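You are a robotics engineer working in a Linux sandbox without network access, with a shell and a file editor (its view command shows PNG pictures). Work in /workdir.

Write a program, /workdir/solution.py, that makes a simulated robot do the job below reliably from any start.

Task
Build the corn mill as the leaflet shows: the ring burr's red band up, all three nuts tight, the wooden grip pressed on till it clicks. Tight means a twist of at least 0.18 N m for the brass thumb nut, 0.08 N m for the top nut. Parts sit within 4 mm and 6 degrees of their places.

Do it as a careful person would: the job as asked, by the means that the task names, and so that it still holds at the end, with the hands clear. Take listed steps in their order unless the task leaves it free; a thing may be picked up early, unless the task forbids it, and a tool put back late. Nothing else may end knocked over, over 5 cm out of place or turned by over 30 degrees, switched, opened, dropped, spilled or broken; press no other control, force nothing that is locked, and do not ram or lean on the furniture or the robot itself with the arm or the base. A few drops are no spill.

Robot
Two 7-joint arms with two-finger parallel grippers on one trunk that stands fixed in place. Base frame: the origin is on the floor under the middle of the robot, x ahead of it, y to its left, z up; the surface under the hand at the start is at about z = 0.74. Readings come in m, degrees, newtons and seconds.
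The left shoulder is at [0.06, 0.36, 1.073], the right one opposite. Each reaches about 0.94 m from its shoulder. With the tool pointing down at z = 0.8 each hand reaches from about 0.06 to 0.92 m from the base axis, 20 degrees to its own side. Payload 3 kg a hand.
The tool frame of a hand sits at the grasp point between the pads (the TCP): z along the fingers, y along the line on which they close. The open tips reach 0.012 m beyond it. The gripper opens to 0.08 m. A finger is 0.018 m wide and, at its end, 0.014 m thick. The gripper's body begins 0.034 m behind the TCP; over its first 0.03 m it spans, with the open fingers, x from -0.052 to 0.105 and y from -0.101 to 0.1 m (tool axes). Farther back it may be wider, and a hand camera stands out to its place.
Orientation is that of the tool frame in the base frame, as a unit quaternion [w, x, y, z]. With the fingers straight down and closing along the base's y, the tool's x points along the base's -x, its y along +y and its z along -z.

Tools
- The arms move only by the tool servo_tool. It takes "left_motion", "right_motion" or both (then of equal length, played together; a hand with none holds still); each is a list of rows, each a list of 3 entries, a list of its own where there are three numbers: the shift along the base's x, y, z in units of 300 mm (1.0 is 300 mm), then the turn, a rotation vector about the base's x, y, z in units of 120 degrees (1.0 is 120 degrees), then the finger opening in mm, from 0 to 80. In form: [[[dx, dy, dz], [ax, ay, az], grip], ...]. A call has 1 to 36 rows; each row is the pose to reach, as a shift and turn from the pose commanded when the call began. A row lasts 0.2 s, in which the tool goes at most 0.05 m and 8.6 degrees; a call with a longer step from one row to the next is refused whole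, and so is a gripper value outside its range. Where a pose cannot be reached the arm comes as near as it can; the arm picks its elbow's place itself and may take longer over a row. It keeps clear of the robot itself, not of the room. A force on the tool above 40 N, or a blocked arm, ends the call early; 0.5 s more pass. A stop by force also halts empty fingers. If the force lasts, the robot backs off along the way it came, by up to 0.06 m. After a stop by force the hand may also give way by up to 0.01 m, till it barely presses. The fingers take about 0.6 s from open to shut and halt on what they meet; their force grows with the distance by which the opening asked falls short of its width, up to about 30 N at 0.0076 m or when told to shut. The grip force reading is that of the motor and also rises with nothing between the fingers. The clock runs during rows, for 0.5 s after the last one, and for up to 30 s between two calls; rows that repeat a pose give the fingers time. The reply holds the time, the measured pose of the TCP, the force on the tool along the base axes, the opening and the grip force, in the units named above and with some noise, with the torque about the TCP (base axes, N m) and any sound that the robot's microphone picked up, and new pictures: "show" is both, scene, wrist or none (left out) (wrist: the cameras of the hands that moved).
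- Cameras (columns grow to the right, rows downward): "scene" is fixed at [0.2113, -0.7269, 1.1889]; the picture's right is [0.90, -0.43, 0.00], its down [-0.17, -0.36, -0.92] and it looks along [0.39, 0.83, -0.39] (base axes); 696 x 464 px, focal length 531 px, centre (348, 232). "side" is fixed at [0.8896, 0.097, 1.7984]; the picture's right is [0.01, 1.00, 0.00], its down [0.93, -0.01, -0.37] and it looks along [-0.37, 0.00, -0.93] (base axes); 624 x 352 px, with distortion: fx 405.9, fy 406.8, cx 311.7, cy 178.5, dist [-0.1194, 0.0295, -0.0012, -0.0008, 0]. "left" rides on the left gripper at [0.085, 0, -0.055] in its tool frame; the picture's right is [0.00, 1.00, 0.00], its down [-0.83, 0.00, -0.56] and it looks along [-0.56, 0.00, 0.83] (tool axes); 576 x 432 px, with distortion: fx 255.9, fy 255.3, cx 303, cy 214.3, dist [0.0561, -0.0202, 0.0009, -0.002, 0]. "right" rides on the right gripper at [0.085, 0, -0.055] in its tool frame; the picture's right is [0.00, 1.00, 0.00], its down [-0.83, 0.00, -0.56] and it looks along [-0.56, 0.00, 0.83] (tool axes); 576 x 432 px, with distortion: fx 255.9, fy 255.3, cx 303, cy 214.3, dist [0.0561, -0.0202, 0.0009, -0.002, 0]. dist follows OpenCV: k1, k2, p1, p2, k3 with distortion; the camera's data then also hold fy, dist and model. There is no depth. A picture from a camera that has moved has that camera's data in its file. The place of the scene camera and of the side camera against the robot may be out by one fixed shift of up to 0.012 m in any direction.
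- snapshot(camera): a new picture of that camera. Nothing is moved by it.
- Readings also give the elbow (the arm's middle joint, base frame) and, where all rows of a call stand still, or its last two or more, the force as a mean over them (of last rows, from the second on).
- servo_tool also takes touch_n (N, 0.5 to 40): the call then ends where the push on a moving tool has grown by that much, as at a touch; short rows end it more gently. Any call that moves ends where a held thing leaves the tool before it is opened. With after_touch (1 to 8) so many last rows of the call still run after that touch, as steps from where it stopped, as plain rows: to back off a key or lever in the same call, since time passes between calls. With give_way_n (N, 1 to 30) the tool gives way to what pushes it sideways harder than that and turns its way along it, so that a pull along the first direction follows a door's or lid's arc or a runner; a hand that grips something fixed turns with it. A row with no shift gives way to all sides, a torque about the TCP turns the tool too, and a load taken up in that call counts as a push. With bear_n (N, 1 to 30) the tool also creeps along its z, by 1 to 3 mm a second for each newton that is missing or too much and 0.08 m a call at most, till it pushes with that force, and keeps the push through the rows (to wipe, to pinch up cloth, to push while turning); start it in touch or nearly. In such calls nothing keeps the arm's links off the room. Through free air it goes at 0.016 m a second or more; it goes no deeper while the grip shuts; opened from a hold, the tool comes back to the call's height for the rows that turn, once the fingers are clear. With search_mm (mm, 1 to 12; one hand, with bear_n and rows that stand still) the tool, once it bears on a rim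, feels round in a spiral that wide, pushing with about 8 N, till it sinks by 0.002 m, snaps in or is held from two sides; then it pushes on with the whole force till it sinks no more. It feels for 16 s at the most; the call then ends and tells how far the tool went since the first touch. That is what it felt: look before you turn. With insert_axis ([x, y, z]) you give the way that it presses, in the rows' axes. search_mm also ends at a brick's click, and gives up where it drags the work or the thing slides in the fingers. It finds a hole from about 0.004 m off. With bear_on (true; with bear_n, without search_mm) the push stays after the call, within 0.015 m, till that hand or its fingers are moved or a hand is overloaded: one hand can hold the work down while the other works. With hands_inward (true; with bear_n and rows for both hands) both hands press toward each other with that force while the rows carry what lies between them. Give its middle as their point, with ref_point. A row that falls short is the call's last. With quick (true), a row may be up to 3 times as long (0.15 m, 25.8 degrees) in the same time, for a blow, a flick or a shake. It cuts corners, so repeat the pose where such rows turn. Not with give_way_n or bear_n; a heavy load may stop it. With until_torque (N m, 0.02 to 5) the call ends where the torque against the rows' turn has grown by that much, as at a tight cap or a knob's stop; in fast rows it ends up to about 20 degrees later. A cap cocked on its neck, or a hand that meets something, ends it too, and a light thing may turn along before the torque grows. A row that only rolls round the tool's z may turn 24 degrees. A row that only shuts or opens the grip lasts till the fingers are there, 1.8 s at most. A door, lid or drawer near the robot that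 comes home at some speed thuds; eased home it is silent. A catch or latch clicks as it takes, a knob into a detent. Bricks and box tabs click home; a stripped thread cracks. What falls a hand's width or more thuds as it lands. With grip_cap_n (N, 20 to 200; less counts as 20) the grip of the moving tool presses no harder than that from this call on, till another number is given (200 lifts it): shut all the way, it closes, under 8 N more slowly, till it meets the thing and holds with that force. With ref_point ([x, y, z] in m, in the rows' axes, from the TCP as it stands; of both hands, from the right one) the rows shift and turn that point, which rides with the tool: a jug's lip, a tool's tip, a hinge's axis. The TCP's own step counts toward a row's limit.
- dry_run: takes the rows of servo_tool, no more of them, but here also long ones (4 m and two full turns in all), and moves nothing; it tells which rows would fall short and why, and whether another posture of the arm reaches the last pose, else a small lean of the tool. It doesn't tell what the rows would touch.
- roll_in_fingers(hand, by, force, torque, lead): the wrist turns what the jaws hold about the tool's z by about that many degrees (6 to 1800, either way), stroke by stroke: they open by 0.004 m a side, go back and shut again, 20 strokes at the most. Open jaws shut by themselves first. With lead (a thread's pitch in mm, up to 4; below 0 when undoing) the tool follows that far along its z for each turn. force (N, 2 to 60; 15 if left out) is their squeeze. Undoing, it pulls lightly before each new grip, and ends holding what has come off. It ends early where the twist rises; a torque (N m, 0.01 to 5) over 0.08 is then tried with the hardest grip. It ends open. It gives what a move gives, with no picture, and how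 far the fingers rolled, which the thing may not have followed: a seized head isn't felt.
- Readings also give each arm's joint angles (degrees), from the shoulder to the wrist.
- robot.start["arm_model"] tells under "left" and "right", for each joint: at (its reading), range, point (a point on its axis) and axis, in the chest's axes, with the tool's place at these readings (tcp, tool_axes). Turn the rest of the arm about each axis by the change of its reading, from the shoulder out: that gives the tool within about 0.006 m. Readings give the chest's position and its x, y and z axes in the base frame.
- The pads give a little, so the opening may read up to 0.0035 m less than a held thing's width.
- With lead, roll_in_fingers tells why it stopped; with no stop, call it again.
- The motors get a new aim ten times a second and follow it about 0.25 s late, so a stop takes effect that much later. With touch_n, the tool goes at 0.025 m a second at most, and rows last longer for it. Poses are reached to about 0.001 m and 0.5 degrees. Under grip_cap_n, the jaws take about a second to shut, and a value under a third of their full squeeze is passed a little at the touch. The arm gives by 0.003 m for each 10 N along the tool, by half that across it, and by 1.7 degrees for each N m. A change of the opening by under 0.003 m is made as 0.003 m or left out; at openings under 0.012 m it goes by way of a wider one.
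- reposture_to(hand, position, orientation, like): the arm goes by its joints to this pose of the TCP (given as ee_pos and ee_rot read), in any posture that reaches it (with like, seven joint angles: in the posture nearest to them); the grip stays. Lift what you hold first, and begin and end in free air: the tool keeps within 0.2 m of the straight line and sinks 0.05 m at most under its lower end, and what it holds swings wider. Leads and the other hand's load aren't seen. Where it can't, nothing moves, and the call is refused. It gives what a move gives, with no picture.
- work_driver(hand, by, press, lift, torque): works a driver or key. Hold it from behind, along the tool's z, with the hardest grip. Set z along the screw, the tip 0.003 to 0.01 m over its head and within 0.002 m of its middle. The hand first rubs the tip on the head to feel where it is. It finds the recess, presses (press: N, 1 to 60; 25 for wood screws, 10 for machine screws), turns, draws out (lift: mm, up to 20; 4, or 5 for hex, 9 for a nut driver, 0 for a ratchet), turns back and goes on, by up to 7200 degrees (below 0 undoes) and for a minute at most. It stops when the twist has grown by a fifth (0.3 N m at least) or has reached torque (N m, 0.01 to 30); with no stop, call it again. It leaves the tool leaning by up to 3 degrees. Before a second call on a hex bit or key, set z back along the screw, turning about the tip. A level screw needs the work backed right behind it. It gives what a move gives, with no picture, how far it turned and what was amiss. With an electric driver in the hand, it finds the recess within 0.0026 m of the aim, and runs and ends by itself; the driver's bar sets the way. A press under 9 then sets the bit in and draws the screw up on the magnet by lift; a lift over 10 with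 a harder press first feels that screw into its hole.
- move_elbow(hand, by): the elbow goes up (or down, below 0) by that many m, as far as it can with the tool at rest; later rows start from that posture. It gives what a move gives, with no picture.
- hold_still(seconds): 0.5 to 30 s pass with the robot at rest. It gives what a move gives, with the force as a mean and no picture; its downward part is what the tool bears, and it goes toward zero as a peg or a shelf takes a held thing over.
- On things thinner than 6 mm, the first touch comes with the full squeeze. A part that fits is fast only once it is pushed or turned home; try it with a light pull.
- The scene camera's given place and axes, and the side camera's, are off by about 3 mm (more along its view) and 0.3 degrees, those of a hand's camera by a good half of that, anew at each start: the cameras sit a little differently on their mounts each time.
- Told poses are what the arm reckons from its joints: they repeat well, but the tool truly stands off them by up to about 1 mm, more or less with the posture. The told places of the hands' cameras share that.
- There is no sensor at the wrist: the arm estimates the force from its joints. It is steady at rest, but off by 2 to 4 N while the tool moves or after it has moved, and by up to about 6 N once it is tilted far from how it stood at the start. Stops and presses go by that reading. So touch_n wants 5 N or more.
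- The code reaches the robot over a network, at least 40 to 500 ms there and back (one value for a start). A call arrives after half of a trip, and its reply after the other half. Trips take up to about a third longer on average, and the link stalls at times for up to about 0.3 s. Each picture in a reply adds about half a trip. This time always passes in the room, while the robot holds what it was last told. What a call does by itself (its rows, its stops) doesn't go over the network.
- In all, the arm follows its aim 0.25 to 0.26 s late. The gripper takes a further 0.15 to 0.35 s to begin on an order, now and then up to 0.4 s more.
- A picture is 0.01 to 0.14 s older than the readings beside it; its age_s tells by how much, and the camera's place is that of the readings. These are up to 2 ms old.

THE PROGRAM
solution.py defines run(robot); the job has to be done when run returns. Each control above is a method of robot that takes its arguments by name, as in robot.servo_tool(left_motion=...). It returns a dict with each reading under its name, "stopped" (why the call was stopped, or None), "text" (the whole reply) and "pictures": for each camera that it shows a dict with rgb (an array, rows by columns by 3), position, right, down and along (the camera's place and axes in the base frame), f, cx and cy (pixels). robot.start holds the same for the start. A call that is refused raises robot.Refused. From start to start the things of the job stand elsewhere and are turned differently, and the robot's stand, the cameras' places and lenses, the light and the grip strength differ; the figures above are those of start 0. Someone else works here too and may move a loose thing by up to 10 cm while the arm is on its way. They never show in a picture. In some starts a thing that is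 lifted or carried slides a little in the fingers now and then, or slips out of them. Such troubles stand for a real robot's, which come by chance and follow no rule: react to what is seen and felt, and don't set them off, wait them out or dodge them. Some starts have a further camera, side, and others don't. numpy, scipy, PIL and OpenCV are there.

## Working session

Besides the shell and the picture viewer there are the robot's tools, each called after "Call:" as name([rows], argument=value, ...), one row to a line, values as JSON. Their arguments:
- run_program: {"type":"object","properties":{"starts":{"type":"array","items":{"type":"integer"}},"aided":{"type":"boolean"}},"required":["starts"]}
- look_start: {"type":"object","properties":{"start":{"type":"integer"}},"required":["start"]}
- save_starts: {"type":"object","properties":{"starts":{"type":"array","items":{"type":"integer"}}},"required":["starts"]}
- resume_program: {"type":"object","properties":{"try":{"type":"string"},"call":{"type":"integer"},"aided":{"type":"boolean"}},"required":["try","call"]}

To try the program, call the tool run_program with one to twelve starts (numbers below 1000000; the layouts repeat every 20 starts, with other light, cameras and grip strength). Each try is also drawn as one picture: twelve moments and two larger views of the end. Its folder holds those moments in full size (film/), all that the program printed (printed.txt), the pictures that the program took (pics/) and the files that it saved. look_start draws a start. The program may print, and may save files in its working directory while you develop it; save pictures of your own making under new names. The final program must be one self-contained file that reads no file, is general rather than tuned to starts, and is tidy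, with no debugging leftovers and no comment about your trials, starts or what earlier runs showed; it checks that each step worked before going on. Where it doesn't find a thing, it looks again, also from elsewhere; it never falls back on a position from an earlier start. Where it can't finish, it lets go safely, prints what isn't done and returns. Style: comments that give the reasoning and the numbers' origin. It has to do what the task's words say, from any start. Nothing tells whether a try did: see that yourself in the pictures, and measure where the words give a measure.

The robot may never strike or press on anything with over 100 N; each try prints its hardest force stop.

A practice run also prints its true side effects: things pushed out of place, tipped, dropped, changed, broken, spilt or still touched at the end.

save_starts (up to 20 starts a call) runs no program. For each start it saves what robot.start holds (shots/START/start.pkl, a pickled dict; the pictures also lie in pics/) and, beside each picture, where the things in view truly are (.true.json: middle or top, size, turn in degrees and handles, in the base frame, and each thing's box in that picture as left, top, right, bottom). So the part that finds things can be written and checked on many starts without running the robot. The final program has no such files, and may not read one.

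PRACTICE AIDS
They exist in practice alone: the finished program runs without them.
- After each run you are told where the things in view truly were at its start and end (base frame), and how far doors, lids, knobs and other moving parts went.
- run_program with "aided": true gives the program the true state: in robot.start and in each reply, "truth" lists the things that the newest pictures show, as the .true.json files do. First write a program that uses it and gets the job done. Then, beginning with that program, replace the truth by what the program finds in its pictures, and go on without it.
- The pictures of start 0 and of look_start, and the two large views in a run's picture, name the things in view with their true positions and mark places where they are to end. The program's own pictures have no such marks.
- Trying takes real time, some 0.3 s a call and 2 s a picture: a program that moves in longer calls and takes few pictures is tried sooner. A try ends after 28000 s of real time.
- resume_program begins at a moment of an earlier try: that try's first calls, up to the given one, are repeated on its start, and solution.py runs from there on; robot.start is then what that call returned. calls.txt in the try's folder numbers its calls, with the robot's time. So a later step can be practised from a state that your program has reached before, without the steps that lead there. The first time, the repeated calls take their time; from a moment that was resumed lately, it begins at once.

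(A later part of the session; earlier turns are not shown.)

```bash
cd /workdir && cat src/c_arms.py src/d_planner.py
```

```text
# ---------------------------------------------------------------- the arms

TOUCH = 6  # N; the force reading is off by up to 4 N while the arm moves


class Trouble(Exception):
    """A step didn't work; the message says how."""


class Slip(Trouble):
    """The held part has left the fingers."""


class Kinematics:
    """One arm's geometry, from the axes that the robot tells. Joint angles are in radians; all works on batches."""

    def __init__(self, model, chest):
        self.at = np.radians(model["at"])
        self.low, self.high = np.radians(model["range"]).T
        self.points = np.array(model["point"]) + chest
        self.axes = unit(np.array(model["axis"], float))
        self.cross = np.array([np.cross(np.eye(3), axis) for axis in self.axes])
        self.tool = moved(np.eye(4), np.array(model["tcp"]) + chest)
        self.tool[:3, :3] = Rotation.from_matrix(np.array(model["tool_axes"]).T).as_matrix()

    def chain(self, joints):
        """The tool's pose, and each joint's point and axis."""
        angle = (np.atleast_2d(joints) - self.at)[..., None, None]
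        steps = np.tile(np.eye(4), angle.shape[:2] + (1, 1))
        steps[..., :3, :3] += np.sin(angle) * self.cross + (1 - np.cos(angle)) * (self.cross @ self.cross)
        steps[..., :3, 3] = self.points - (steps[..., :3, :3] @ self.points[..., None])[..., 0]
        for joint in range(1, 7):
            steps[:, joint] = steps[:, joint - 1] @ steps[:, joint]
        points = (steps[..., :3, :3] @ self.points[..., None])[..., 0] + steps[..., :3, 3]
        return steps[:, 6] @ self.tool, points, (steps[..., :3, :3] @ self.axes[..., None])[..., 0]

    def jacobian(self, joints):
        """The tool's pose and how it follows the joints; a radian of turn weighs like 0.3 m."""
        tool, points, axes = self.chain(joints)
        return tool, np.concatenate([np.cross(axes, tool[:, None, :3, 3] - points), 0.3 * axes], 2).transpose(0, 2, 1)

    def solve(self, poses, seeds, rounds=25, relax=0.0):
        """Damped least squares. With relax, the spare freedom takes the joints off their limits."""
        joints = np.array(seeds, float)
        middle, half = (self.high + self.low) / 2, (self.high - self.low) / 2
        for count in range(rounds):
            tool, jacobian = self.jacobian(joints)
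            twist = Rotation.from_matrix(poses[:, :3, :3] @ tool[:, :3, :3].transpose(0, 2, 1)).as_rotvec()
            error = np.c_[poses[:, :3, 3] - tool[:, :3, 3], 0.3 * twist]
            wish = -((joints - middle) / half) ** 7 * relax * (count < rounds - 6)
            rest = error[..., None] - jacobian @ wish[..., None]
            back = jacobian.transpose(0, 2, 1)
            change = wish + (back @ np.linalg.solve(jacobian @ back + 1e-4 * np.eye(6), rest))[..., 0]
            change /= np.maximum(1, np.abs(change).max(1) / 0.35)[:, None]
            joints = np.clip(joints + change, self.low, self.high)
        return joints, np.linalg.norm(error, axis=1) < 1 * MM

    def strain(self, joints):
        """How awkward postures are: near a joint's limit, a singularity or the arm's own links. About 0 is easy."""
        joints = np.atleast_2d(joints)
        room = np.degrees(np.minimum(joints - self.low, self.high - joints))
        tool, jacobian = self.jacobian(joints)
        weakest = np.linalg.svd(jacobian, compute_uv=False)[:, -1]
        return ((np.maximum(0, 1 - room / 22) ** 2).sum(1) * 6 + np.maximum(0, 1 - weakest / 0.09) ** 2 * 8
                + 0.35 * joints[:, 2] ** 2 + 0.2 * joints[:, 4] ** 2)

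    def postures(self, poses):
        """The easiest posture for each pose and its strain (infinite where there is none)."""
        poses = np.array(poses)
        away = poses[:, :3, 3] - self.points[0]
        bearing = np.arctan2(away[:, 1], away[:, 0]) * np.sign(self.axes[0, 2])
        # The search starts with the elbow up or swung to either side, and the last joint wound either way.
        seeds = np.radians([[swing, 15, -swing, 130, 0, 45, roll] for swing in (0, -55, 55) for roll in (-140, 40)])
        seeds = (seeds[:, None] + bearing[:, None] * np.eye(7)[0]).reshape(-1, 7)
        joints, reached = self.solve(np.tile(poses, (6, 1, 1)), np.clip(seeds, self.low, self.high), 45, 0.5)
        strain = np.where(reached, self.strain(joints), np.inf).reshape(6, -1)
        best, index = strain.argmin(0), np.arange(len(poses))
        return joints.reshape(6, -1, 7)[best, index], strain[best, index]

    def links(self, joints):
        """Centres of the balls that wrap the arm from its shoulder to its wrist."""
        points = self.chain(joints)[1]
        share = np.linspace(0, 1, 6)[:, None]
        return np.concatenate([points[:, None, a] + share * (points[:, None, b] - points[:, None, a])
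                               for a, b in ((1, 2), (3, 4))], 1)


class Arm:
    """One arm with its hand. All moves are worked out from the measured pose."""

    def __init__(self, robot, side, readings):
        self.robot, self.side, self.readings = robot, side, readings
        self.kinematics = Kinematics(robot.start["arm_model"][side], np.array(robot.start["chest position"]))
        self.grip = 80.0  # the opening asked for, mm
        self.held = None  # the part in the fingers
        self.clicked = False  # the microphone picked up a snap

    def reading(self, name):
        return np.array(self.readings[f"{self.side}_{name}"], float)

    @property
    def pose(self):
        pose = moved(np.eye(4), self.reading("ee_pos"))
        pose[:3, :3] = Rotation.from_quat(np.roll(self.reading("ee_rot"), -1)).as_matrix()
        return pose

    @property
    def joints(self):
        return np.radians(self.reading("joint angles"))

    @property
    def opening(self):
        return float(self.reading("gripper_width")) / MM

    @property
    def force(self):
        """The force on the tool, in N. Its zero drifts by a few N from posture to posture."""
        return self.reading("contact_force")

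    @property
    def push(self):
        return self.force[2]

    def call(self, control, **arguments):
        reply = getattr(self.robot, control)(**arguments)
        self.readings.update(reply)
        self.clicked |= bool(re.search("heard.*(snap|click)", reply["text"]))
        if self.held and (self.opening < 1.5 or "left the tool" in (reply["stopped"] or "")):
            part, self.held = self.held, None
            part.lose()
            raise Slip(f"the {part.name} slipped out of the fingers")
        return reply

    def servo(self, rows, **options):
        """Rows of (shift in m, rotation vector in degrees). Tells whether a stop that the options ask for came."""
        motion = [[list(offset / 0.3), list(twist / 120), float(self.grip)] for offset, twist in rows]
        try:
            stopped = self.call("servo_tool", **{f"{self.side}_motion": motion}, **options)["stopped"]
        except self.robot.Refused as refusal:
            raise Trouble(f"the {self.side} arm can't move so") from refusal
        if stopped and not options:
            raise Trouble(f"the {self.side} arm was stopped: {stopped}")
        return bool(stopped)

    def move(self, target, step=20.0, **options):
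        """Goes straight to a pose, by `step` mm a row (0.2 s)."""
        offset, twist = target[:3, 3] - self.pose[:3, 3], rotation_between(self.pose, target)
        count = max(1, math.ceil(max(np.linalg.norm(offset) / MM / step, np.linalg.norm(twist) / min(8, step))))
        for done in range(0, count, 36):
            shares = np.arange(1, min(36, count - done) + 1) / count
            if self.servo([(offset * share, twist * share) for share in shares], **options):
                return True
        return False

    def put(self, pose, step=20.0, **options):
        """Moves so that the held part gets to a pose."""
        return self.move(pose @ inverse(self.held.offset), step, **options)

    def advance(self, target, step=4.0):
        """Moves till it meets something, and tells the mm that are left. A first stop may be the reading's drift."""
        if self.move(target, step, touch_n=TOUCH) and gap(self.pose, target) > 3 * MM:
            self.move(moved(self.pose, 1.5 * MM * unit(self.pose[:3, 3] - target[:3, 3])))
            self.move(target, step, touch_n=TOUCH)
        return gap(self.pose, target) / MM

    def lower(self, goal, searches=2):
        """Lowers the held part to a pose. Where it lands on a rim, the hand feels round for the hole."""
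        part, free = self.held, self.push
        for left in range(searches, -1, -1):
            self.advance(goal @ inverse(part.offset), 3)
            if part.pose[2, 3] - goal[2, 3] < 3.5 * MM:
                return True
            if left:
                self.stay(3, bear_n=9, search_mm=4, insert_axis=[0, 0, -1])
                self.unload(free)
                goal = moved(part.pose, UP * min(0, goal[2, 3] - part.pose[2, 3]))
        return False

    def roll(self, degrees, step=24.0, sink=0.0, **options):
        """Turns the downward tool clockwise as seen from above, going down by `sink` mm meanwhile."""
        if count := math.ceil(abs(degrees) / step):
            shares, axis = np.arange(1, count + 1) / count, self.pose[:3, 2]
            self.servo([(axis * sink * MM * share, axis * degrees * share) for share in shares], **options)

    def nudge(self, offset, **options):
        """Shifts the arm's aim by a few mm, however far the tool follows."""
        if np.any(offset):
            self.servo([(offset * MM * share, np.zeros(3)) for share in (0.5, 1)], **options)

    def stay(self, rows=1, **options):
        return self.servo([(np.zeros(3), np.zeros(3))] * rows, **options)

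        self.grip = min(80.0, opening)
        self.stay(2)

    def let_go(self, opening, base=None):
        """Opens the fingers; the part stays on the table, or on another thing."""
        self.held.ride_on(base)
        self.held = None
        self.set_grip(opening)

    def press(self, force, free):
        """Shifts the arm's aim till the downward tool pushes with a force. `free` is the reading in free air."""
        for _ in range(6):
            missing = force + self.force - free
            if np.linalg.norm(missing) < 2.5:
                break
            self.nudge(np.clip(missing * [0.25, 0.25, 0.42], -7, 7))  # mm for each N: the give of arm and pads

    def unload(self, free):
        """Rises till the push is back at what it read in free air. The arm gives by 0.3 mm for each N."""
        for _ in range(8):
            if self.push < free + 3.5:
                break
            self.nudge(UP * min(0.3 * (self.push - free), 5))

    def reposture(self, joints):
        pose = self.kinematics.chain(joints)[0][0]
        orientation = np.roll(Rotation.from_matrix(pose[:3, :3]).as_quat(), 1)
        stopped = self.call("reposture_to", hand=self.side, position=list(pose[:3, 3]), orientation=list(orientation),
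                            like=list(np.degrees(joints)))["stopped"]
        if stopped:
            raise Trouble(f"the {self.side} arm was stopped on its way: {stopped}")


# ---------------------------------------------------------------- what stands where, and ways among it

@dataclass(eq=False)
class Thing:
    name: str
    shape: Shape
    tint: tuple = None  # see Picture.tints
    symmetry: int = 0  # after how many degrees about its axis it is as before; 0 if it is round
    holds: tuple = ()  # how the hand can take it
    slides: tuple = ()  # how the hand can slide it over the table, where it can't take it
    base: object = None  # the thing or the arm that it rides on; None on the table
    offset: np.ndarray = None  # its pose in the axes of that

    def __post_init__(self):
        self.lost = self.offset is None  # it has to be looked for
        self.stand = self.base  # what it is put back on; None for the table

    @property
    def pose(self):
        if self.base is None:
            return self.offset
        return None if self.base.pose is None else self.base.pose @ self.offset

    @pose.setter
    def pose(self, pose):
        self.offset = pose if self.base is None else inverse(self.base.pose) @ pose

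    @property
    def root(self):
        """The lowest thing of the stack that it is in."""
        return self.base.root if isinstance(self.base, Thing) else self

    @property
    def turns(self):
        """The turns about its axis that make no difference to it."""
        return [turn("z", yaw) for yaw in range(0, 360, self.symmetry or 15)]

    def ride_on(self, base):
        pose, self.base = self.pose, base
        self.pose = pose

    def lose(self):
        """It has to be sought on the table, under where it was."""
        self.offset, self.base, self.lost = on_table(*self.pose[:2, 3], yaw_of(self.pose)), None, True


@dataclass
class Option:
    """A way that an arm can go."""
    cost: float
    arm: Arm
    number: int  # which of the ways that were offered
    way: list  # the tool's poses
    joints: np.ndarray  # the posture at its start
    sweep: list  # (shape, pose) of the hand and its load along it
    blockers: list  # what has to be moved first


FAR = 40 * MM  # clearances beyond this are all the same
LINK_RADIUS = 75 * MM


def apart(shape, pose, other, other_pose):
    """Distance between two shapes, up to FAR."""
    relative = inverse(other_pose) @ pose
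    middle = apply(relative, shape.middle)
    if np.linalg.norm(middle - np.clip(middle, other.low, other.high)) > shape.radius + FAR:
        return FAR
    return min(other.nearest(apply(relative, shape.outline), FAR),
               shape.nearest(apply(inverse(relative), other.outline), FAR))


class Planner:
    """Clearances in the room, and travel by ways that keep them."""

    def __init__(self, arms, things, mill):
        self.arms, self.things, self.mill = arms, things, mill

    def standing(self, ignore=()):
        ignore = [*ignore, *(arm.held for arm in self.arms)]
        return [t for t in self.things if t.pose is not None and t not in ignore and t.root not in ignore]

    def room(self, shape, pose, ignore=()):
        """Distance of a shape from the nearest thing."""
        return min([FAR] + [apart(shape, pose, t.shape, t.pose) for t in self.standing(ignore)])

    @staticmethod
    def height(shape, pose):
        return (shape.outline @ pose[2, :3]).min() + pose[2, 3] - TABLE

    def link_room(self, arm, joints):
        """Distance of the arm's links from the table and the things, and of its hand from its own column."""
        balls = arm.kinematics.links(joints)[0]
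        nearest = [t.shape.nearest(apply(inverse(t.pose), balls), LINK_RADIUS + FAR) for t in self.standing()]
        column = np.linspace(balls[0] - [0, 0, 0.33], balls[0], 6)
        own = hand_shape(80).nearest(apply(inverse(arm.kinematics.chain(joints)[0][0]), column), LINK_RADIUS + FAR)
        return min(nearest + [own, balls[:, 2].min() - TABLE]) - LINK_RADIUS

    def other_arm_room(self, arm, joints):
        """Distance from the other arm; each hand counts as two balls of 0.13 m."""
        def balls(which, angles):
            hand = apply(which.kinematics.chain(angles)[0][0], np.array([[0.01, 0, -0.06], [0, 0, -0.16]]))
            return np.vstack([which.kinematics.links(angles)[0], hand]), np.r_[np.full(12, LINK_RADIUS), 0.13, 0.13]
        other = next(a for a in self.arms if a is not arm)
        (mine, my_radii), (its, its_radii) = balls(arm, joints), balls(other, other.joints)
        return (np.linalg.norm(mine[:, None] - its, axis=2) - my_radii[:, None] - its_radii).min()

    def travel_room(self, arm, joints):
        """The least clearance of the whole arm with its load."""
        tool = arm.kinematics.chain(joints)[0][0]
        shapes = [(hand_shape(round(arm.opening)), tool)]
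        shapes += [(arm.held.shape, tool @ arm.held.offset)] if arm.held else []
        return min([self.link_room(arm, joints), self.other_arm_room(arm, joints)]
                   + [min(self.room(*placed), self.height(*placed)) for placed in shapes])

    def passable(self, arm, start, end, end_rooms):
        """Can the joints turn evenly from one posture to another?

        25 mm of room are asked, except near ends that have less themselves.
        """
        count = 3 + int(np.abs(end - start).max() / math.radians(4))
        path = np.linspace(start, end, count)
        places = arm.kinematics.chain(path)[0][:, :3, 3]
        for index in sorted(range(1, count - 1), key=lambda i: -(i & -i)):  # coarse steps first
            asked = min(0.7 * room + 0.08 * np.linalg.norm(places[index] - at)
                        for room, at in zip(end_rooms, places[[0, -1]]))
            if self.travel_room(arm, path[index]) < min(asked, 25 * MM):
                return False
        return True

    def hops(self, arm, start, end):
        """The robot turns its joints evenly only if the tool stays near the straight line, so long ways are halved."""
        places = arm.kinematics.chain(np.linspace(start, end, 9))[0][:, :3, 3]
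        bulge = np.linalg.norm(places - np.linspace(places[0], places[-1], 9), axis=1).max()
        sink = min(places[0, 2], places[-1, 2]) - places[:, 2].min()
        if bulge < 0.12 and sink < 0.03 and np.abs(end - start).max() < math.radians(200):
            return [end]
        return self.hops(arm, start, (start + end) / 2) + self.hops(arm, (start + end) / 2, end)

    @staticmethod
    def ladder(arm, joints):
        """Postures with the tool higher and higher over its place, or as near to that as the arm gets."""
        kinematics = arm.kinematics
        pose, rungs = kinematics.chain(joints)[0][0], [joints]
        for rise in np.arange(0.05, max(0.06, TABLE + 0.45 - pose[2, 3]), 0.06):
            joints = kinematics.solve(moved(pose, UP * rise)[None], joints[None], 10)[0][0]
            rungs.append(np.clip(joints, kinematics.low + 0.08, kinematics.high - 0.08))
        return rungs

    def route(self, arm, goal):
        """The shortest free way to a posture, by the ladders over both ends and their middle, or with the arm drawn in.

        Only the links on what is so far the shortest way get checked.
        """
        start = arm.joints
        ladders = [self.ladder(arm, joints) for joints in (start, goal, (start + goal) / 2)]
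        drawn_in = [np.r_[ladder[0][0], np.radians([-10, 0, 120, 0, 70]), ladder[0][6]] for ladder in ladders]
        nodes = np.array([start, goal] + [rung for ladder in ladders for rung in ladder[1:]] + drawn_in)
        rooms = np.array([self.travel_room(arm, joints) for joints in nodes])
        usable = (rooms > np.clip(0.7 * rooms[:2].min(), 0, 25 * MM)) | (np.arange(len(nodes)) < 2)
        nodes, rooms = nodes[usable], rooms[usable]
        lengths = np.abs(nodes[:, None] - nodes).max(2) + 0.7  # each hop also takes time to start and stop
        checked = set()
        while True:
            total, previous = dijkstra(lengths, indices=1, return_predecessors=True)
            if np.isinf(total[0]):
                return None
            path = [0]
            while path[-1] != 1:
                path.append(previous[path[-1]])
            for a, b in zip(path, path[1:]):
                if (a, b) not in checked and not self.passable(arm, nodes[a], nodes[b], rooms[[a, b]]):
                    lengths[a, b] = lengths[b, a] = np.inf
                    break
                checked.add((a, b))
            else:
                return [hop for a, b in zip(path, path[1:]) for hop in self.hops(arm, nodes[a], nodes[b])]

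    def hop(self, arm, joints, splits=2):
        """The robot refuses a few hops that look fine from here; those are tried in halves."""
        try:
            arm.reposture(joints)
        except arm.robot.Refused as refusal:
            if not splits:
                raise Trouble(f"the {arm.side} arm can't go there") from refusal
            self.hop(arm, (arm.joints + joints) / 2, splits - 1)
            self.hop(arm, joints, splits - 1)

    def travel(self, arm, goal):
        route = self.route(arm, goal)
        if route is None:
            raise Trouble(f"no free way for the {arm.side} arm")
        for joints in route:
            self.hop(arm, joints)

    def park(self, arm):
        """Takes an arm out to its own side, where the other one never needs to go."""
        sign = 1 if arm.side == "left" else -1
        pose = moved(hand_down(45 * sign), [0.30, 0.70 * sign, 1.15])
        if gap(arm.pose, pose) > 0.02:
            self.travel(arm, arm.kinematics.postures([pose])[0][0])

    def start(self, option):
        """Takes an arm to the start of its way, and the other one out of it."""
        for other in self.arms:
            if other is not option.arm:
                self.park(other)
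        self.travel(option.arm, option.joints)

    def postures_along(self, arm, ways):
        """For each way of tool poses: the posture at its first pose, and the highest strain along it."""
        kinematics = arm.kinematics
        results = []
        # Near the shoulder a posture may serve one end of a way only, so it is sought from both ends.
        for poses in (ways, ways[:, ::-1]):
            joints, strain = kinematics.postures(poses[:, 0])
            ends = [joints]
            for step in range(1, poses.shape[1]):
                joints, reached = kinematics.solve(poses[:, step], ends[-1], 12)
                smooth = reached & (np.abs(joints - ends[-1]).max(1) < math.radians(40))
                strain = np.where(smooth, np.maximum(strain, kinematics.strain(joints)), np.inf)
                ends.append(joints)
            results.append((ends[0 if poses is ways else -1], strain))
        (forward, forward_strain), (backward, backward_strain) = results
        return (np.where((backward_strain < forward_strain)[:, None], backward, forward),
                np.minimum(forward_strain, backward_strain))

    def rate(self, way, opening, load=None, ignore=(), movable=()):
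        """A way's cost, sweep and blockers. Room costs nothing from 12 mm on; under 1.5 mm the way is blocked."""
        hand = hand_shape(round(opening))
        if self.height(hand, way[-1]) < 1 * MM:
            return np.inf, [], []
        poses = [between(start, end, share) for start, end in pairwise(way[::-1])
                 for share in np.linspace(0, 1, 2 + int(gap(start, end) / (25 * MM)))]
        hands = [(hand, pose) for pose in poses]
        sweep = hands + ([(load[0], pose @ load[1]) for pose in poses] if load else [])
        fitting = load and (way[-1] @ load[1])[2, 3] > TABLE + 3 * MM  # then the load is meant to touch the mill
        least, blockers = FAR, []
        for thing in sorted(self.standing(ignore), key=lambda thing: thing.root in movable):
            room, pose = FAR, thing.pose
            for placed in hands if fitting and thing.root is self.mill else sweep:
                room = min(room, apart(*placed, thing.shape, pose))
                if room < 1.5 * MM:
                    break
            if thing.root in movable and room < 4 * MM:  # it may have been seen from afar only
                blockers.append(thing.root)
            elif room < 1.5 * MM:
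                return np.inf, [], []
            else:
                least = min(least, room)
        return 8 * max(0.0, 1 - least / (12 * MM)) ** 2 + 15 * len(blockers), sweep, blockers

    def options(self, arms, ways, opening, load=None, ignore=(), movable=()):
        """The ways (lists of tool poses) that an arm can go, the cheapest first. A load is (shape, pose in hand)."""
        rated = [self.rate(way, opening, load, ignore, movable) for way in ways]
        free, found = [number for number, (cost, *_) in enumerate(rated) if cost < np.inf], []
        for arm in arms if free else ():
            for number, joints, strain in zip(free, *self.postures_along(arm, np.array(ways)[free])):
                cost, sweep, blockers = rated[number]
                if strain < np.inf and self.link_room(arm, joints) > 0:
                    cost += strain + 0.1 * np.abs(joints - arm.joints).max()
                    found.append(Option(cost, arm, number, ways[number], joints, sweep, blockers))
        return sorted(found, key=lambda option: option.cost)
```

```bash
cd /workdir && cat src/f_eyes.py src/g_porter.py
```

```text
# ---------------------------------------------------------------- finding things

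CELL = 5 * MM  # the maps of the table are made of such cells
CELLS = np.stack(np.meshgrid(np.arange(0, 1.3, CELL), np.arange(-1, 1, CELL), TABLE, indexing="ij"), -1)[:, :, 0]
FOUND = 0.3  # the support from which a fit counts; right fits get 0.45 to 0.85
SEATED = 0.4  # a part that sits askew on its seat still gets about 0.3
SURE = 0.55  # no wrong fit gets this much


def map_table(pictures):
    """Two maps: where some picture shows the commonest colour before the robot, and where any looks at all."""
    bare, viewed = np.zeros((2, *CELLS.shape[:2]), bool)
    for picture in pictures:
        pixels = picture.project(CELLS)
        seen = ((pixels > 0) & (pixels < picture.size - 1)).all(2)
        seen &= picture.sample(np.float32(picture.painted(picture.covers)), pixels) == 0
        tints = picture.sample(picture.tints, pixels)
        usual = np.median(tints[seen & (np.abs(CELLS[..., :2] - [0.55, 0]) < [0.2, 0.5]).all(2)], 0)
        bare |= seen & (np.linalg.norm(tints - usual, axis=2) < 0.11)
        viewed |= seen
    return bare, viewed


def find_table(bare, viewed):
    """The low and high corner of the work top, which stands square to the robot: the best run of bare strips."""
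    corners = np.array([[0.4, -0.45], [0.7, 0.45]])
    for axis in (1, 0):
        band = (CELLS[..., 1 - axis] > corners[0, 1 - axis]) & (CELLS[..., 1 - axis] < corners[1, 1 - axis])
        share = (bare & band).sum(1 - axis) / np.maximum((viewed & band).sum(1 - axis), 1)
        balance = np.r_[0, np.cumsum(share - 0.3)]
        end = np.argmax(balance - np.minimum.accumulate(balance))
        corners[:, axis] = CELLS[0, 0, axis] + CELL * np.array([np.argmin(balance[:end]), end - 1])
    return corners


def find_leaflet(bare, table):
    """Roughly where the leaflet stands: a patch of its size that is never seen bare, with bare table before it."""
    around = np.stack(np.meshgrid(*[np.arange(-60, 61) * CELL] * 2, 0, indexing="ij"), -1)[:, :, 0]
    allowed = (CELLS[..., 0] < table[1, 0] - 0.12) & ((CELLS[..., :2] > table[0]) & (CELLS[..., :2] < table[1])).all(2)
    matches = []
    for yaw in range(-135, -44, 3):  # it faces the robot, to be read
        x, y, _ = np.moveaxis(apply(turn("z", -yaw), around) / MM, -1, 0)
        under, near = (abs(x) < 210) & (y > 0) & (y < 120), (abs(x) < 250) & (y > -40) & (y < 80)
        score = cv2.filter2D(np.float32(bare), -1, np.float32(np.where(under, -1, near))) * allowed
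        matches.append((score.max(), yaw, tuple(CELLS.reshape(-1, 3)[score.argmax(), :2])))
    _, yaw, place = max(matches)
    return on_table(*place, yaw)


def likeness(tints, tint):
    """How like a tint others are, from 0 to 1. Glare and shade change a colour's depth far more than its hue."""
    depth = math.hypot(*tint)
    deeper, aside = np.moveaxis((tints - tint) @ np.array([[tint[0], -tint[1]], [tint[1], tint[0]]]) / depth, -1, 0)
    return np.exp(-0.5 * ((deeper / (0.13 + 0.3 * depth)) ** 2 + (aside / (0.1 + 0.08 * depth)) ** 2))


class Eyes:
    """The hands' cameras, and the places of the things as they show them."""

    def __init__(self, robot, arms, things):
        self.things = things
        self.table = None  # the low and high corner of the work top
        self.mounts = {}  # each camera's pose in its tool's axes
        for arm in arms:
            shot = robot.start["pictures"][arm.side]
            told = moved(np.eye(4), shot["position"])
            told[:3, :3] = Rotation.from_matrix(np.array([shot["right"], shot["down"], shot["along"]]).T).as_matrix()
            self.mounts[arm] = inverse(arm.pose) @ told

    def calibrate(self, arm, shots):
        """A camera sits some mm off its told place. Its pictures of its own finger tips tell by how much."""
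        pictures, pads = [Picture(shot, self.mounts[arm]) for shot in shots], pad_edges(arm.opening)
        sight = unit(pads.middle - pictures[0].eye)
        starts = [scan(pads, moved(np.eye(4), depth * MM * sight), pictures, 6, 0.5, axes=across(sight))
                  for depth in np.arange(-6, 6.1, 1.5)]
        found = max((fit(pads, start, pictures, (4, 4, 4, 0, 0, 0), prior=np.eye(4), reaches=(2, 1.5, 1.5))
                     for start in starts), key=support_of)
        self.mounts[arm] = inverse(found.pose) @ self.mounts[arm]

    @staticmethod
    def shoot(arm):
        """A picture is up to 0.14 s older than its readings, so the arm first has to be at rest."""
        arm.call("hold_still", seconds=0.5)
        return arm.call("snapshot", camera=arm.side)["pictures"][arm.side]

    def develop(self, arm, shot, pose):
        return Picture(shot, pose @ self.mounts[arm], [(finger_shape(round(arm.opening)), pose)])

    def look(self, arm):
        shot = self.shoot(arm)
        return self.develop(arm, shot, arm.pose)

    def known(self, but=None):
        """(shape, pose) of the things whose places are known."""
        return [(t.shape, t.pose) for t in self.things if t is not but and not t.root.lost]

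    def covers(self, thing, pose):
        """The other things that are near enough to hide a part of this one."""
        return [(shape, at) for shape, at in self.known(thing)
                if gap(at, pose) < shape.radius + thing.shape.radius + 0.15]

    @staticmethod
    def colour_match(thing, pose, pictures, covers):
        """How well the best third of a thing has its colour; glare may wash out the rest."""
        if thing.tint is None:
            return 1.0
        inside = apply(pose, thing.shape.inside)
        seen = [(picture, inside[picture.shows(inside, covers)]) for picture in pictures]
        tints = [picture.sample(picture.tints, picture.project(points)) for picture, points in seen if len(points)]
        return np.percentile(likeness(np.vstack(tints), thing.tint), 70) if tints else 0.0

    def measure(self, thing, pose, pictures, reach, yaws=(0,)):
        """Fits a thing that stands on the table within `reach` mm of a pose."""
        shape, covers = thing.shape, self.covers(thing, pose)
        probes = apply(pose, shape.inside[::1 + len(shape.inside) // 150])
        views = [picture.shows(probes, covers).mean() / picture.pixel_size(probes.mean(0)) for picture in pictures]
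        pictures = [pictures[index] for index in np.argsort(views)[::-1][:3] if views[index] > 0.3 * max(views)]
        ends = (0, 180) if np.ptp(yaws) > 180 else (0,)  # the crank's two ends look much alike from afar
        while pictures:
            pose = scan(shape, pose, pictures[:2], reach, reach / 6, yaws, covers)
            if reach / 6 * MM < 2 * pictures[0].pixel_size(probes.mean(0)):  # from 2 pixels off, the fit takes over
                break
            reach, yaws = reach / 3, np.linspace(-1, 1, 5) * np.ptp(yaws) / len(yaws) if len(yaws) > 1 else (0,)
        middle = apply(pose, shape.middle)
        fits = [fit(shape, spun(pose, yaw, middle), pictures, (5, 5, 0, 0, 0, 5 if thing.symmetry else 0), covers,
                    frame=moved(np.eye(4), middle)) for yaw in ends]
        found = max(fits, key=support_of)
        found.support *= math.sqrt(0.1 + 0.9 * self.colour_match(thing, found.pose, pictures, covers))
        return found

    def spots(self, thing, pictures):
        """Where the pictures show the thing's colour together with sharp edges, the likeliest places first."""
        found = []
        for picture in pictures:
            on_top = ((picture.ground[..., :2] > self.table[0]) & (picture.ground[..., :2] < self.table[1])).all(2)
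            mask = cv2.erode(np.uint8(on_top), np.ones((7, 7))) * ~picture.painted(self.known() + picture.covers)
            size = thing.shape.radius / (picture.eye[2] - TABLE) * picture.lens[0, 0]
            colour, edges = (cv2.GaussianBlur(cv2.resize(image * mask, None, fx=0.25, fy=0.25,
                                                         interpolation=cv2.INTER_AREA), (0, 0), 0.4 * size / 4)
                             for image in (likeness(picture.tints, thing.tint), picture.ridges.max(0) / 255))
            weight = (colour + 0.1) * np.sqrt(edges * size)
            peaks = np.argwhere((weight == ndimage.maximum_filter(weight, size / 4 + 2)) & (weight > 0.15))
            if len(peaks):
                places = picture.on_plane(peaks[:, ::-1] * 4 + 1.5, TABLE + thing.shape.middle[2])
                found += zip(weight[tuple(peaks.T)], places)
        kept = []
        for _, place in sorted(found, key=lambda spot: -spot[0]):
            if all(np.linalg.norm(place - other) > 0.4 * thing.shape.radius + 5 * MM for other in kept):
                kept.append(place)
        return kept

    def settle(self, thing, pose):
        """Takes a pose for a lost thing's, unless another thing stands there."""
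        if all(apart(thing.shape, pose, shape, at) > -1 * MM and gap(pose, at) > 12 * MM for shape, at in self.known()):
            thing.pose, thing.lost = pose, False

    def search(self, wanted, pictures):
        """Seeks lost things on the table. A sure match is taken at once; doubtful ones compete at the end."""
        matches = []
        for thing in wanted:
            shape = thing.shape
            yaws = np.arange(0, thing.symmetry, 7.5) if thing.symmetry else (0,)
            for place in self.spots(thing, pictures)[:6]:
                pose = moved(np.eye(4), place - shape.middle)
                found = self.measure(thing, pose, pictures, 0.4 * shape.radius / MM + 6, yaws)
                if found.support > FOUND and found.points > 12:
                    matches.append((found, thing))
                    if found.support > SURE:
                        self.settle(thing, found.pose)
                if not thing.lost:
                    break
        for found, thing in sorted(matches, key=lambda match: -match[0].support):
            if thing.lost:
                self.settle(thing, found.pose)

    def confirm(self, thing, picture):
        """Measures a thing on the table anew. If it isn't where it was, the rest of the picture is searched."""
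        yaws = np.degrees(np.linspace(-4, 4, 5) * MM / thing.shape.radius) if thing.symmetry else (0,)
        found = self.measure(thing, thing.pose, [picture], 9, yaws)
        if found.support < SURE:  # a long thing that was shifted along its length still half fits its old place
            found = max(found, self.measure(thing, thing.pose, [picture], 36, 3 * np.array(yaws)), key=support_of)
        thing.lost = found.support < FOUND
        if thing.lost:
            self.search([thing], [picture])
        else:
            thing.pose = found.pose

    def review(self, picture, but):
        """Confirms the other things that stand on the table near the camera and in plain view."""
        for thing in self.things:
            if thing is not but and thing.tint and thing.base is None and not thing.lost:
                points, covers = apply(thing.pose, thing.shape.inside), self.covers(thing, thing.pose)
                if gap(thing.pose, picture.pose) < 0.3 and picture.shows(points, covers).mean() > 0.8:
                    self.confirm(thing, picture)

    def refit(self, thing, picture, spread, start=None, **options):
        """Fits a thing near its pose (see `fit`)."""
        pose = thing.pose
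        return fit(thing.shape, pose if start is None else start, [picture], spread, self.covers(thing, pose),
                   **{"prior": pose, **options})

    def measure_mill(self, body, picture):
        """The body's height is left a little free, to take up what the arm's own reckoning is out by."""
        if len(Outline(picture, body.shape, body.pose, self.covers(body, body.pose))) < 70:
            return  # from close by, the hopper may hide nearly all of it
        self.confirm(body, picture)
        if body.lost:
            raise Trouble("the mill isn't where it was")
        level = on_table(*body.pose[:2, 3], yaw_of(body.pose))
        body.pose = self.refit(body, picture, (3, 3, 0.7, 0, 0, 2), body.pose, prior=level, reaches=(2, 1.5)).pose

    def measure_pin(self, pin, picture):
        """Leans the spindle or a post about its foot, till its top is where the picture shows it, if it does.

        The spindle does lean, by up to 3 mm. And what is measured right beside the fingers is hardly put out by the
        camera's errors.
        """
        pose = pin.pose
        shifted = scan(pin.shape, pose, [picture], 3.5, 0.7, covers=self.covers(pin, pose))
        x, y, _ = np.degrees((inverse(pose) @ shifted)[:3, 3] / (0.85 * pin.shape.high[2]))
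        found = self.refit(pin, picture, (0.3, 0.3, 0, 1, 1, 0), pose @ turn("x", -y) @ turn("y", x),
                           reaches=(2, 1.5, 1.5))
        shows = found.support > FOUND and found.points > 12
        if shows:
            pin.pose = found.pose
        return shows

    def measure_load(self, part, picture):
        """How the held part sits in the fingers. It can slide along the pads and swing about the line between them."""
        pose, tool = part.pose, part.base.pose
        middle = apply(pose, part.shape.middle)
        start = scan(part.shape, pose, [picture], 6, 0.75, axes=across(unit(middle - picture.eye)))
        found = self.refit(part, picture, (3, 0.7, 3, 1, 3, 1 if part.symmetry else 0), start, frame=tool)
        if np.linalg.norm(apply(found.pose, part.shape.middle) - middle) < 2 * MM:
            # It hasn't slid. Then its depth is known better from where it stood than from its size in the picture.
            found = self.refit(part, picture, (0.5, 0.5, 0.5, 0.5, 2, 0.5 if part.symmetry else 0), found.pose,
                               frame=tool, reaches=(2, 1.5))
        if found.support < FOUND:
            raise Trouble(f"the {part.name} doesn't show in the fingers as it should")
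        part.pose = found.pose

    def measure_rise(self, part, picture, way):
        """Seeks a part all along the way (a vector) that it may be short of its seat, and gives the best fit."""
        pose, fits = part.pose, []
        axes = unit(np.array([way, np.cross(way, pose[:3, 3] - picture.eye)]))
        spread = (1, 1, 2, 1.5, 1.5, 1 if part.symmetry else 0) if way[2] > np.hypot(*way[:2]) else (1, 2, 1, 1, 1, 1)
        for share in np.linspace(0, 1, 2 + int(np.linalg.norm(way) / (7 * MM))):
            start = moved(pose, share * way)
            start = scan(part.shape, start, [picture], 4, 1, covers=self.covers(part, pose), axes=axes)
            fits.append(self.refit(part, picture, spread, start, prior=start, reaches=(3, 2, 1.5)))
            if fits[-1].support > SURE and fits[-1].points > 25:
                break
        return max(fits, key=lambda found: found.support * min(found.points, 25))

    def measure_crank(self, crank, picture):
        """Tells whether the crank shows. It may point any way about the spindle, and droops by some degrees."""
        pose = moved(turn("y", 3.5), crank.pose[:3, 3])
        covers = self.covers(crank, pose)
        start = scan(crank.shape, pose, [picture], 1.5, 1.5, np.arange(0, 360, 2), covers, pivot=pose[:3, 3])
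        found = self.refit(crank, picture, (0.7, 0.7, 0.5, 1, 1, 3), start, prior=start)
        # Its hub alone, with some 40 points, fits whichever way it points.
        shows = found.support > SEATED and found.points > 100
        if shows:
            crank.pose = found.pose
        return shows


# ---------------------------------------------------------------- finding, taking and putting down loose parts

@dataclass(eq=False)
class Hold:
    """A way to take a part."""
    width: float  # what the opening then reads, mm
    tool: np.ndarray  # the tool's pose in the part's axes
    cost: float = 0.0


@dataclass
class Plan:
    cost: float
    hold: Hold
    pick: Option
    place: Option = None


HOVER, NEAR = 60, 28  # mm over the hold: from where the hand looks at a part before it takes it
ABOVE_MILL = TABLE + 215 * MM  # the spindle's top is at 193 mm


def cheapest(plans):
    return min(plans, key=lambda plan: plan.cost, default=None)


class Porter:
    def __init__(self, robot, things, mill):
        readings = dict(robot.start)
        self.robot, self.things, self.mill = robot, things, mill
        self.arms = [Arm(robot, side, readings) for side in ("left", "right")]
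        self.eyes = Eyes(robot, self.arms, things)
        self.planner = Planner(self.arms, things, mill)
        self.tries = Counter()  # (arm, hold): how often that was begun and came to nothing
        self.slid = set()  # the things that a hand has slid over the table

    # -------- looking

    def survey(self, leaflet, wall):
        """Each hand looks at its half of the table twice, from well above the leaflet's top (0.27 m)."""
        views = {arm: [] for arm in self.arms}
        for x, y, z, tilt in ((0.45, 0.28, 1.18, 40), (0.56, 0.22, 1.20, 15)):  # the camera's place
            for arm, sign in zip(self.arms, (1, -1)):
                arm.set_grip(80)
                tool = moved(hand_down(0, tilt), [x, y * sign, z]) @ shift(*-self.eyes.mounts[arm][:3, 3] / MM)
                self.planner.hop(arm, arm.kinematics.postures([tool])[0][0])
            for arm in self.arms:
                views[arm].append((self.eyes.shoot(arm), arm.pose))
        for arm in self.arms:
            self.eyes.calibrate(arm, [self.robot.start["pictures"][arm.side]] + [shot for shot, _ in views[arm]])
        pictures = [self.eyes.develop(arm, *view) for arm in self.arms for view in views[arm]]
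        bare, viewed = map_table(pictures)
        self.eyes.table = find_table(bare, viewed)
        wall.pose = on_table(self.eyes.table[1, 0], 0)
        leaflet.pose = self.eyes.measure(leaflet, find_leaflet(bare, self.eyes.table), pictures, 9, (-1.5, 0, 1.5)).pose
        wall.lost = leaflet.lost = False
        self.eyes.search(self.missing(), pictures)

    def missing(self):
        return [thing for thing in self.things if thing.lost and thing.tint]

    def view(self, point, distance, tilts=(30, 10)):
        """A picture of a point, from a side that a hand gets to well; None if there is none."""
        ahead = apply(self.eyes.mounts[self.arms[0]], np.array([0, 0, distance]))
        hands = [hand_down(yaw, tilt) for yaw in range(0, 360, 45) for tilt in tilts]
        options = self.planner.options(self.arms, [[moved(hand, point - apply(hand, ahead))] for hand in hands], 80)
        if not options:
            return None
        best = min(options, key=lambda option: option.cost + 2 * self.tries["view", option.number])
        self.tries["view", best.number] += 1
        self.planner.start(best)
        best.arm.set_grip(80)
        return self.eyes.look(best.arm)

    def find(self, thing):
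        """Looks for a lost thing where it was last, and then all over the table."""
        low, high = self.eyes.table
        places = [np.array([x, y, TABLE]) for x in (low[0] + 0.18, high[0] - 0.25)
                  for y in np.linspace(low[1] + 0.15, high[1] - 0.15, 4)]
        if thing.pose is not None:
            last = np.r_[thing.pose[:2, 3], TABLE]
            places = [last] + sorted(places, key=lambda place: np.linalg.norm(place - last))
        for place in places:
            picture = self.view(place, 0.36) if thing.lost else None
            if picture:
                self.eyes.search(self.missing(), [picture])
        if thing.lost:
            raise Trouble(f"the {thing.name} is nowhere to be seen")

    def locate(self, part, picture):
        """Measures a part and what it stands on."""
        if part.root is self.mill:
            self.eyes.measure_mill(self.mill, picture)
        else:
            self.eyes.confirm(part.root, picture)
        if part.base and part.shape is SPINDLE and not part.root.lost:
            self.eyes.measure_pin(part, picture)

    # -------- choosing an arm, a hold and a way

    def movable(self, *but):
        """The things on the table that a hand can move out of the way."""
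        roots = [thing.root for thing in self.planner.standing() if thing.holds]
        return [root for root in roots if not root.lost and root not in [self.mill, *(thing.root for thing in but)]]

    def picks(self, part, hold, arms, onward=lambda tool: [], waiting=(), load=None):
        """Plans to get down to a part. `onward` gives the poses that the hand has to go on to from there."""
        tools = [part.pose @ twist @ hold.tool for twist in part.turns]
        ways = [[raised(tool, HOVER), raised(tool, NEAR), tool, *onward(tool)] for tool in tools]
        options = self.planner.options(arms, ways, hold.width + 14, load, [part], self.movable(part, *waiting))
        return [Plan(option.cost + hold.cost + 2 * self.tries[option.arm, hold], hold, option) for option in options]

    def plan_carry(self, part, way, twists):
        """The best arm and hold to pick a part up and to take it along a way, twisted about its axis as suits."""
        plans = []
        for hold in sorted(part.holds, key=lambda hold: hold.cost):
            if plans and cheapest(plans).cost < hold.cost + 1.5:
                break
            ways = [[pose @ twist @ hold.tool for pose in way] for twist in twists]
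            places = self.planner.options(self.arms, ways, hold.width + 8, (part.shape, inverse(hold.tool)), [part],
                                          self.movable(part))
            for plan in self.picks(part, hold, {place.arm for place in places}) if places else ():
                place = next(place for place in places if place.arm is plan.pick.arm)
                plans.append(Plan(plan.cost + place.cost, hold, plan.pick, place))
        return cheapest(plans)

    def plan_slide(self, part, spots, waiting=()):
        """The best way to slide a part straight to one of some spots, which are given best first."""
        holds = [hold for hold in part.slides if self.picks(part, hold, self.arms, waiting=waiting)]
        middle, plans = apply(part.pose, part.shape.middle), []
        for spot in spots if holds else ():
            offset = np.r_[spot - middle[:2], 0]
            path = [moved(part.pose, share * offset) for share in np.linspace(0, 1, 12)]
            if min(self.planner.room(part.shape, pose, [part, *self.movable()]) for pose in path) > 3 * MM:
                plans += [plan for hold in holds for plan in self.picks(
                    part, hold, self.arms, lambda tool: [moved(tool, offset)], waiting, (part.shape, inverse(hold.tool)))]
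            if plans and (cheapest(plans).cost < 10 or len(plans) > 40):
                break
        return cheapest(plans)

    def free_spots(self, part, keep_clear, toll=0.15):
        """Places on the table for a part's middle, the best first: roomy, near, and well within both arms' reach.

        `toll` is how much room a longer way has to gain.
        """
        low, high = self.eyes.table
        points = CELLS[::4, ::4].reshape(-1, 3) + UP * 20 * MM
        placed = [(thing.shape, thing.pose) for thing in self.planner.standing([part])] + list(keep_clear)
        room = np.min([shape.distance(apply(inverse(pose), points)) for shape, pose in placed]
                      + [*(points[:, :2] - low).T, *(high - points[:, :2]).T], 0) - part.shape.radius
        cost = (toll * np.linalg.norm(points - part.pose[:3, 3], axis=1) - np.minimum(room, 0.09)
                + 0.3 * np.maximum(0, np.linalg.norm((points[:, :2] - [0.55, 0]) * [2, 1], axis=1) - 0.3))
        spots = []
        for point in points[np.argsort(cost)][room[np.argsort(cost)] > 10 * MM, :2]:
            if all(np.linalg.norm(point - spot) > 50 * MM for spot in spots):
                spots.append(point)
        return spots

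    # -------- handling

    def surround(self, part, plan):
        """Takes the open fingers down to a part, and looks twice on the way: someone may have moved things."""
        arm, hold = plan.pick.arm, plan.hold
        self.tries[arm, hold] += 1
        part.pose = planned = part.pose @ part.turns[plan.pick.number]
        arm.set_grip(hold.width + 14)
        self.planner.start(plan.pick)
        for height in (NEAR, 0):
            picture = self.eyes.look(arm)
            self.locate(part, picture)
            self.eyes.review(picture, part.root)
            if part.root.lost or gap(part.pose, planned) > 10 * MM:
                self.tries[arm, hold] -= 1
                raise Trouble(f"the {part.name} isn't where it was")
            tool = part.pose @ hold.tool
            if self.planner.rate([arm.pose, tool], hold.width + 13, ignore=[part])[0] == np.inf:
                raise Trouble(f"there is no room beside the {part.name}")
            if arm.advance(raised(tool, height), 5) > 4:
                raise Trouble(f"the hand met something on its way to the {part.name}")
        arm.move(tool)

    def pinch(self, part, plan):
        """Shuts the fingers on a part; their opening tells whether they got it."""
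        arm = plan.pick.arm
        self.surround(part, plan)
        arm.set_grip(0)
        if not -5 < arm.opening - plan.hold.width < 3:  # the pads give by up to 3.5 mm
            arm.set_grip(plan.hold.width + 14)
            part.root.lost = part.root is not self.mill
            raise Trouble(f"the fingers didn't get the {part.name}")
        return arm

    def take(self, part, plan):
        """Lifts a part. A look before that tells how it sits in the fingers, as its height is still known."""
        arm = self.pinch(part, plan)
        if part.base is None:
            found = self.eyes.measure(part, part.pose, [self.eyes.look(arm)], 4)
            part.pose = found.pose if found.support > FOUND else part.pose
        lift = max(HOVER, (ABOVE_MILL - part.pose[2, 3]) / MM if part.root is self.mill else 0)
        part.ride_on(arm)
        arm.held = part
        arm.move(raised(arm.pose, lift), 15)
        return arm

    def slide(self, part, plan):
        arm = self.pinch(part, plan)
        offset = plan.pick.way[-1][:3, 3] - plan.pick.way[-2][:3, 3]
        arm.move(moved(arm.pose, offset), 8)
        part.pose = moved(part.pose, offset)
        self.slid.add(part)
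        arm.set_grip(plan.hold.width + 14)
        arm.move(raised(arm.pose, HOVER))
        self.eyes.confirm(part, self.eyes.look(arm))

    def put_down(self, arm, keep_clear=()):
        """Sets the held part down on a free spot, or back into its stand."""
        part, opening = arm.held, arm.opening + 8
        centred = shift(*-part.shape.middle[:2] / MM)
        choices = [[part.stand.pose @ shift(z=6) @ twist for twist in part.turns]] if part.stand else (
            [on_table(*spot, yaw) @ centred for yaw in range(0, 360, 30)] for spot in self.free_spots(part, keep_clear))
        for poses in choices:
            ways = [[raised(pose, height) @ inverse(part.offset) for height in (HOVER, 0)] for pose in poses]
            options = self.planner.options([arm], ways, opening, None if part.stand else (part.shape, part.offset))
            if options:
                pose = poses[options[0].number]
                self.planner.start(options[0])
                if not arm.lower(raised(pose, -1), 2 if part.stand else 0):
                    raise Trouble(f"the {part.name} can't be put down there")
                arm.let_go(opening, part.stand)
                part.pose = pose
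                arm.move(raised(arm.pose, HOVER))
                self.locate(part, self.eyes.look(arm))
                return
        raise Trouble(f"there is no place to put the {part.name} down")

    def set_aside(self, part, keep_clear=(), waiting=()):
        """Moves a part to a roomy spot. `waiting` are the parts for whose sake that is done."""
        lift = cheapest(plan for hold in part.holds for plan in self.picks(part, hold, self.arms, waiting=waiting))
        plan = lift or self.plan_slide(part, self.free_spots(part, keep_clear, toll=0.9), waiting)
        if plan is None:
            raise Trouble(f"no hand gets at the {part.name}")
        self.clear(plan.pick.blockers, [*keep_clear, *plan.pick.sweep], [*waiting, part])
        if lift:
            self.put_down(self.take(part, plan), keep_clear)
        else:
            self.slide(part, plan)

    def clear(self, blockers, keep_clear, waiting):
        for blocker in dict.fromkeys(blockers):
            self.set_aside(blocker, keep_clear, waiting)

    def fetch(self, part, way, twists):
        """Brings a part to the start of a way, after clearing that. Gives the arm and the part's twist on the way."""
        for _ in range(5):
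            self.find(part.root)
            plan = self.plan_carry(part, way, twists)
            if plan is None:  # it can't be held as needed where it stands
                self.set_aside(part)
            elif blockers := plan.pick.blockers + plan.place.blockers:
                self.clear(blockers[:1], plan.pick.sweep + plan.place.sweep, [])
            else:
                arm = self.take(part, plan)
                self.planner.travel(arm, plan.place.joints)
                return arm, twists[plan.place.number]
        raise Trouble(f"no hand can fit the {part.name}")

    def recover(self):
        """After trouble the hands rise clear, and what they hold goes back on the table."""
        for arm in self.arms:
            if not arm.held and arm.grip == 0:
                arm.set_grip(arm.opening + 14)
            low = (ABOVE_MILL - (arm.held or arm).pose[2, 3]) / MM
            if low > 0:
                arm.move(raised(arm.pose, low), touch_n=15)
            if arm.held:
                self.put_down(arm)
```

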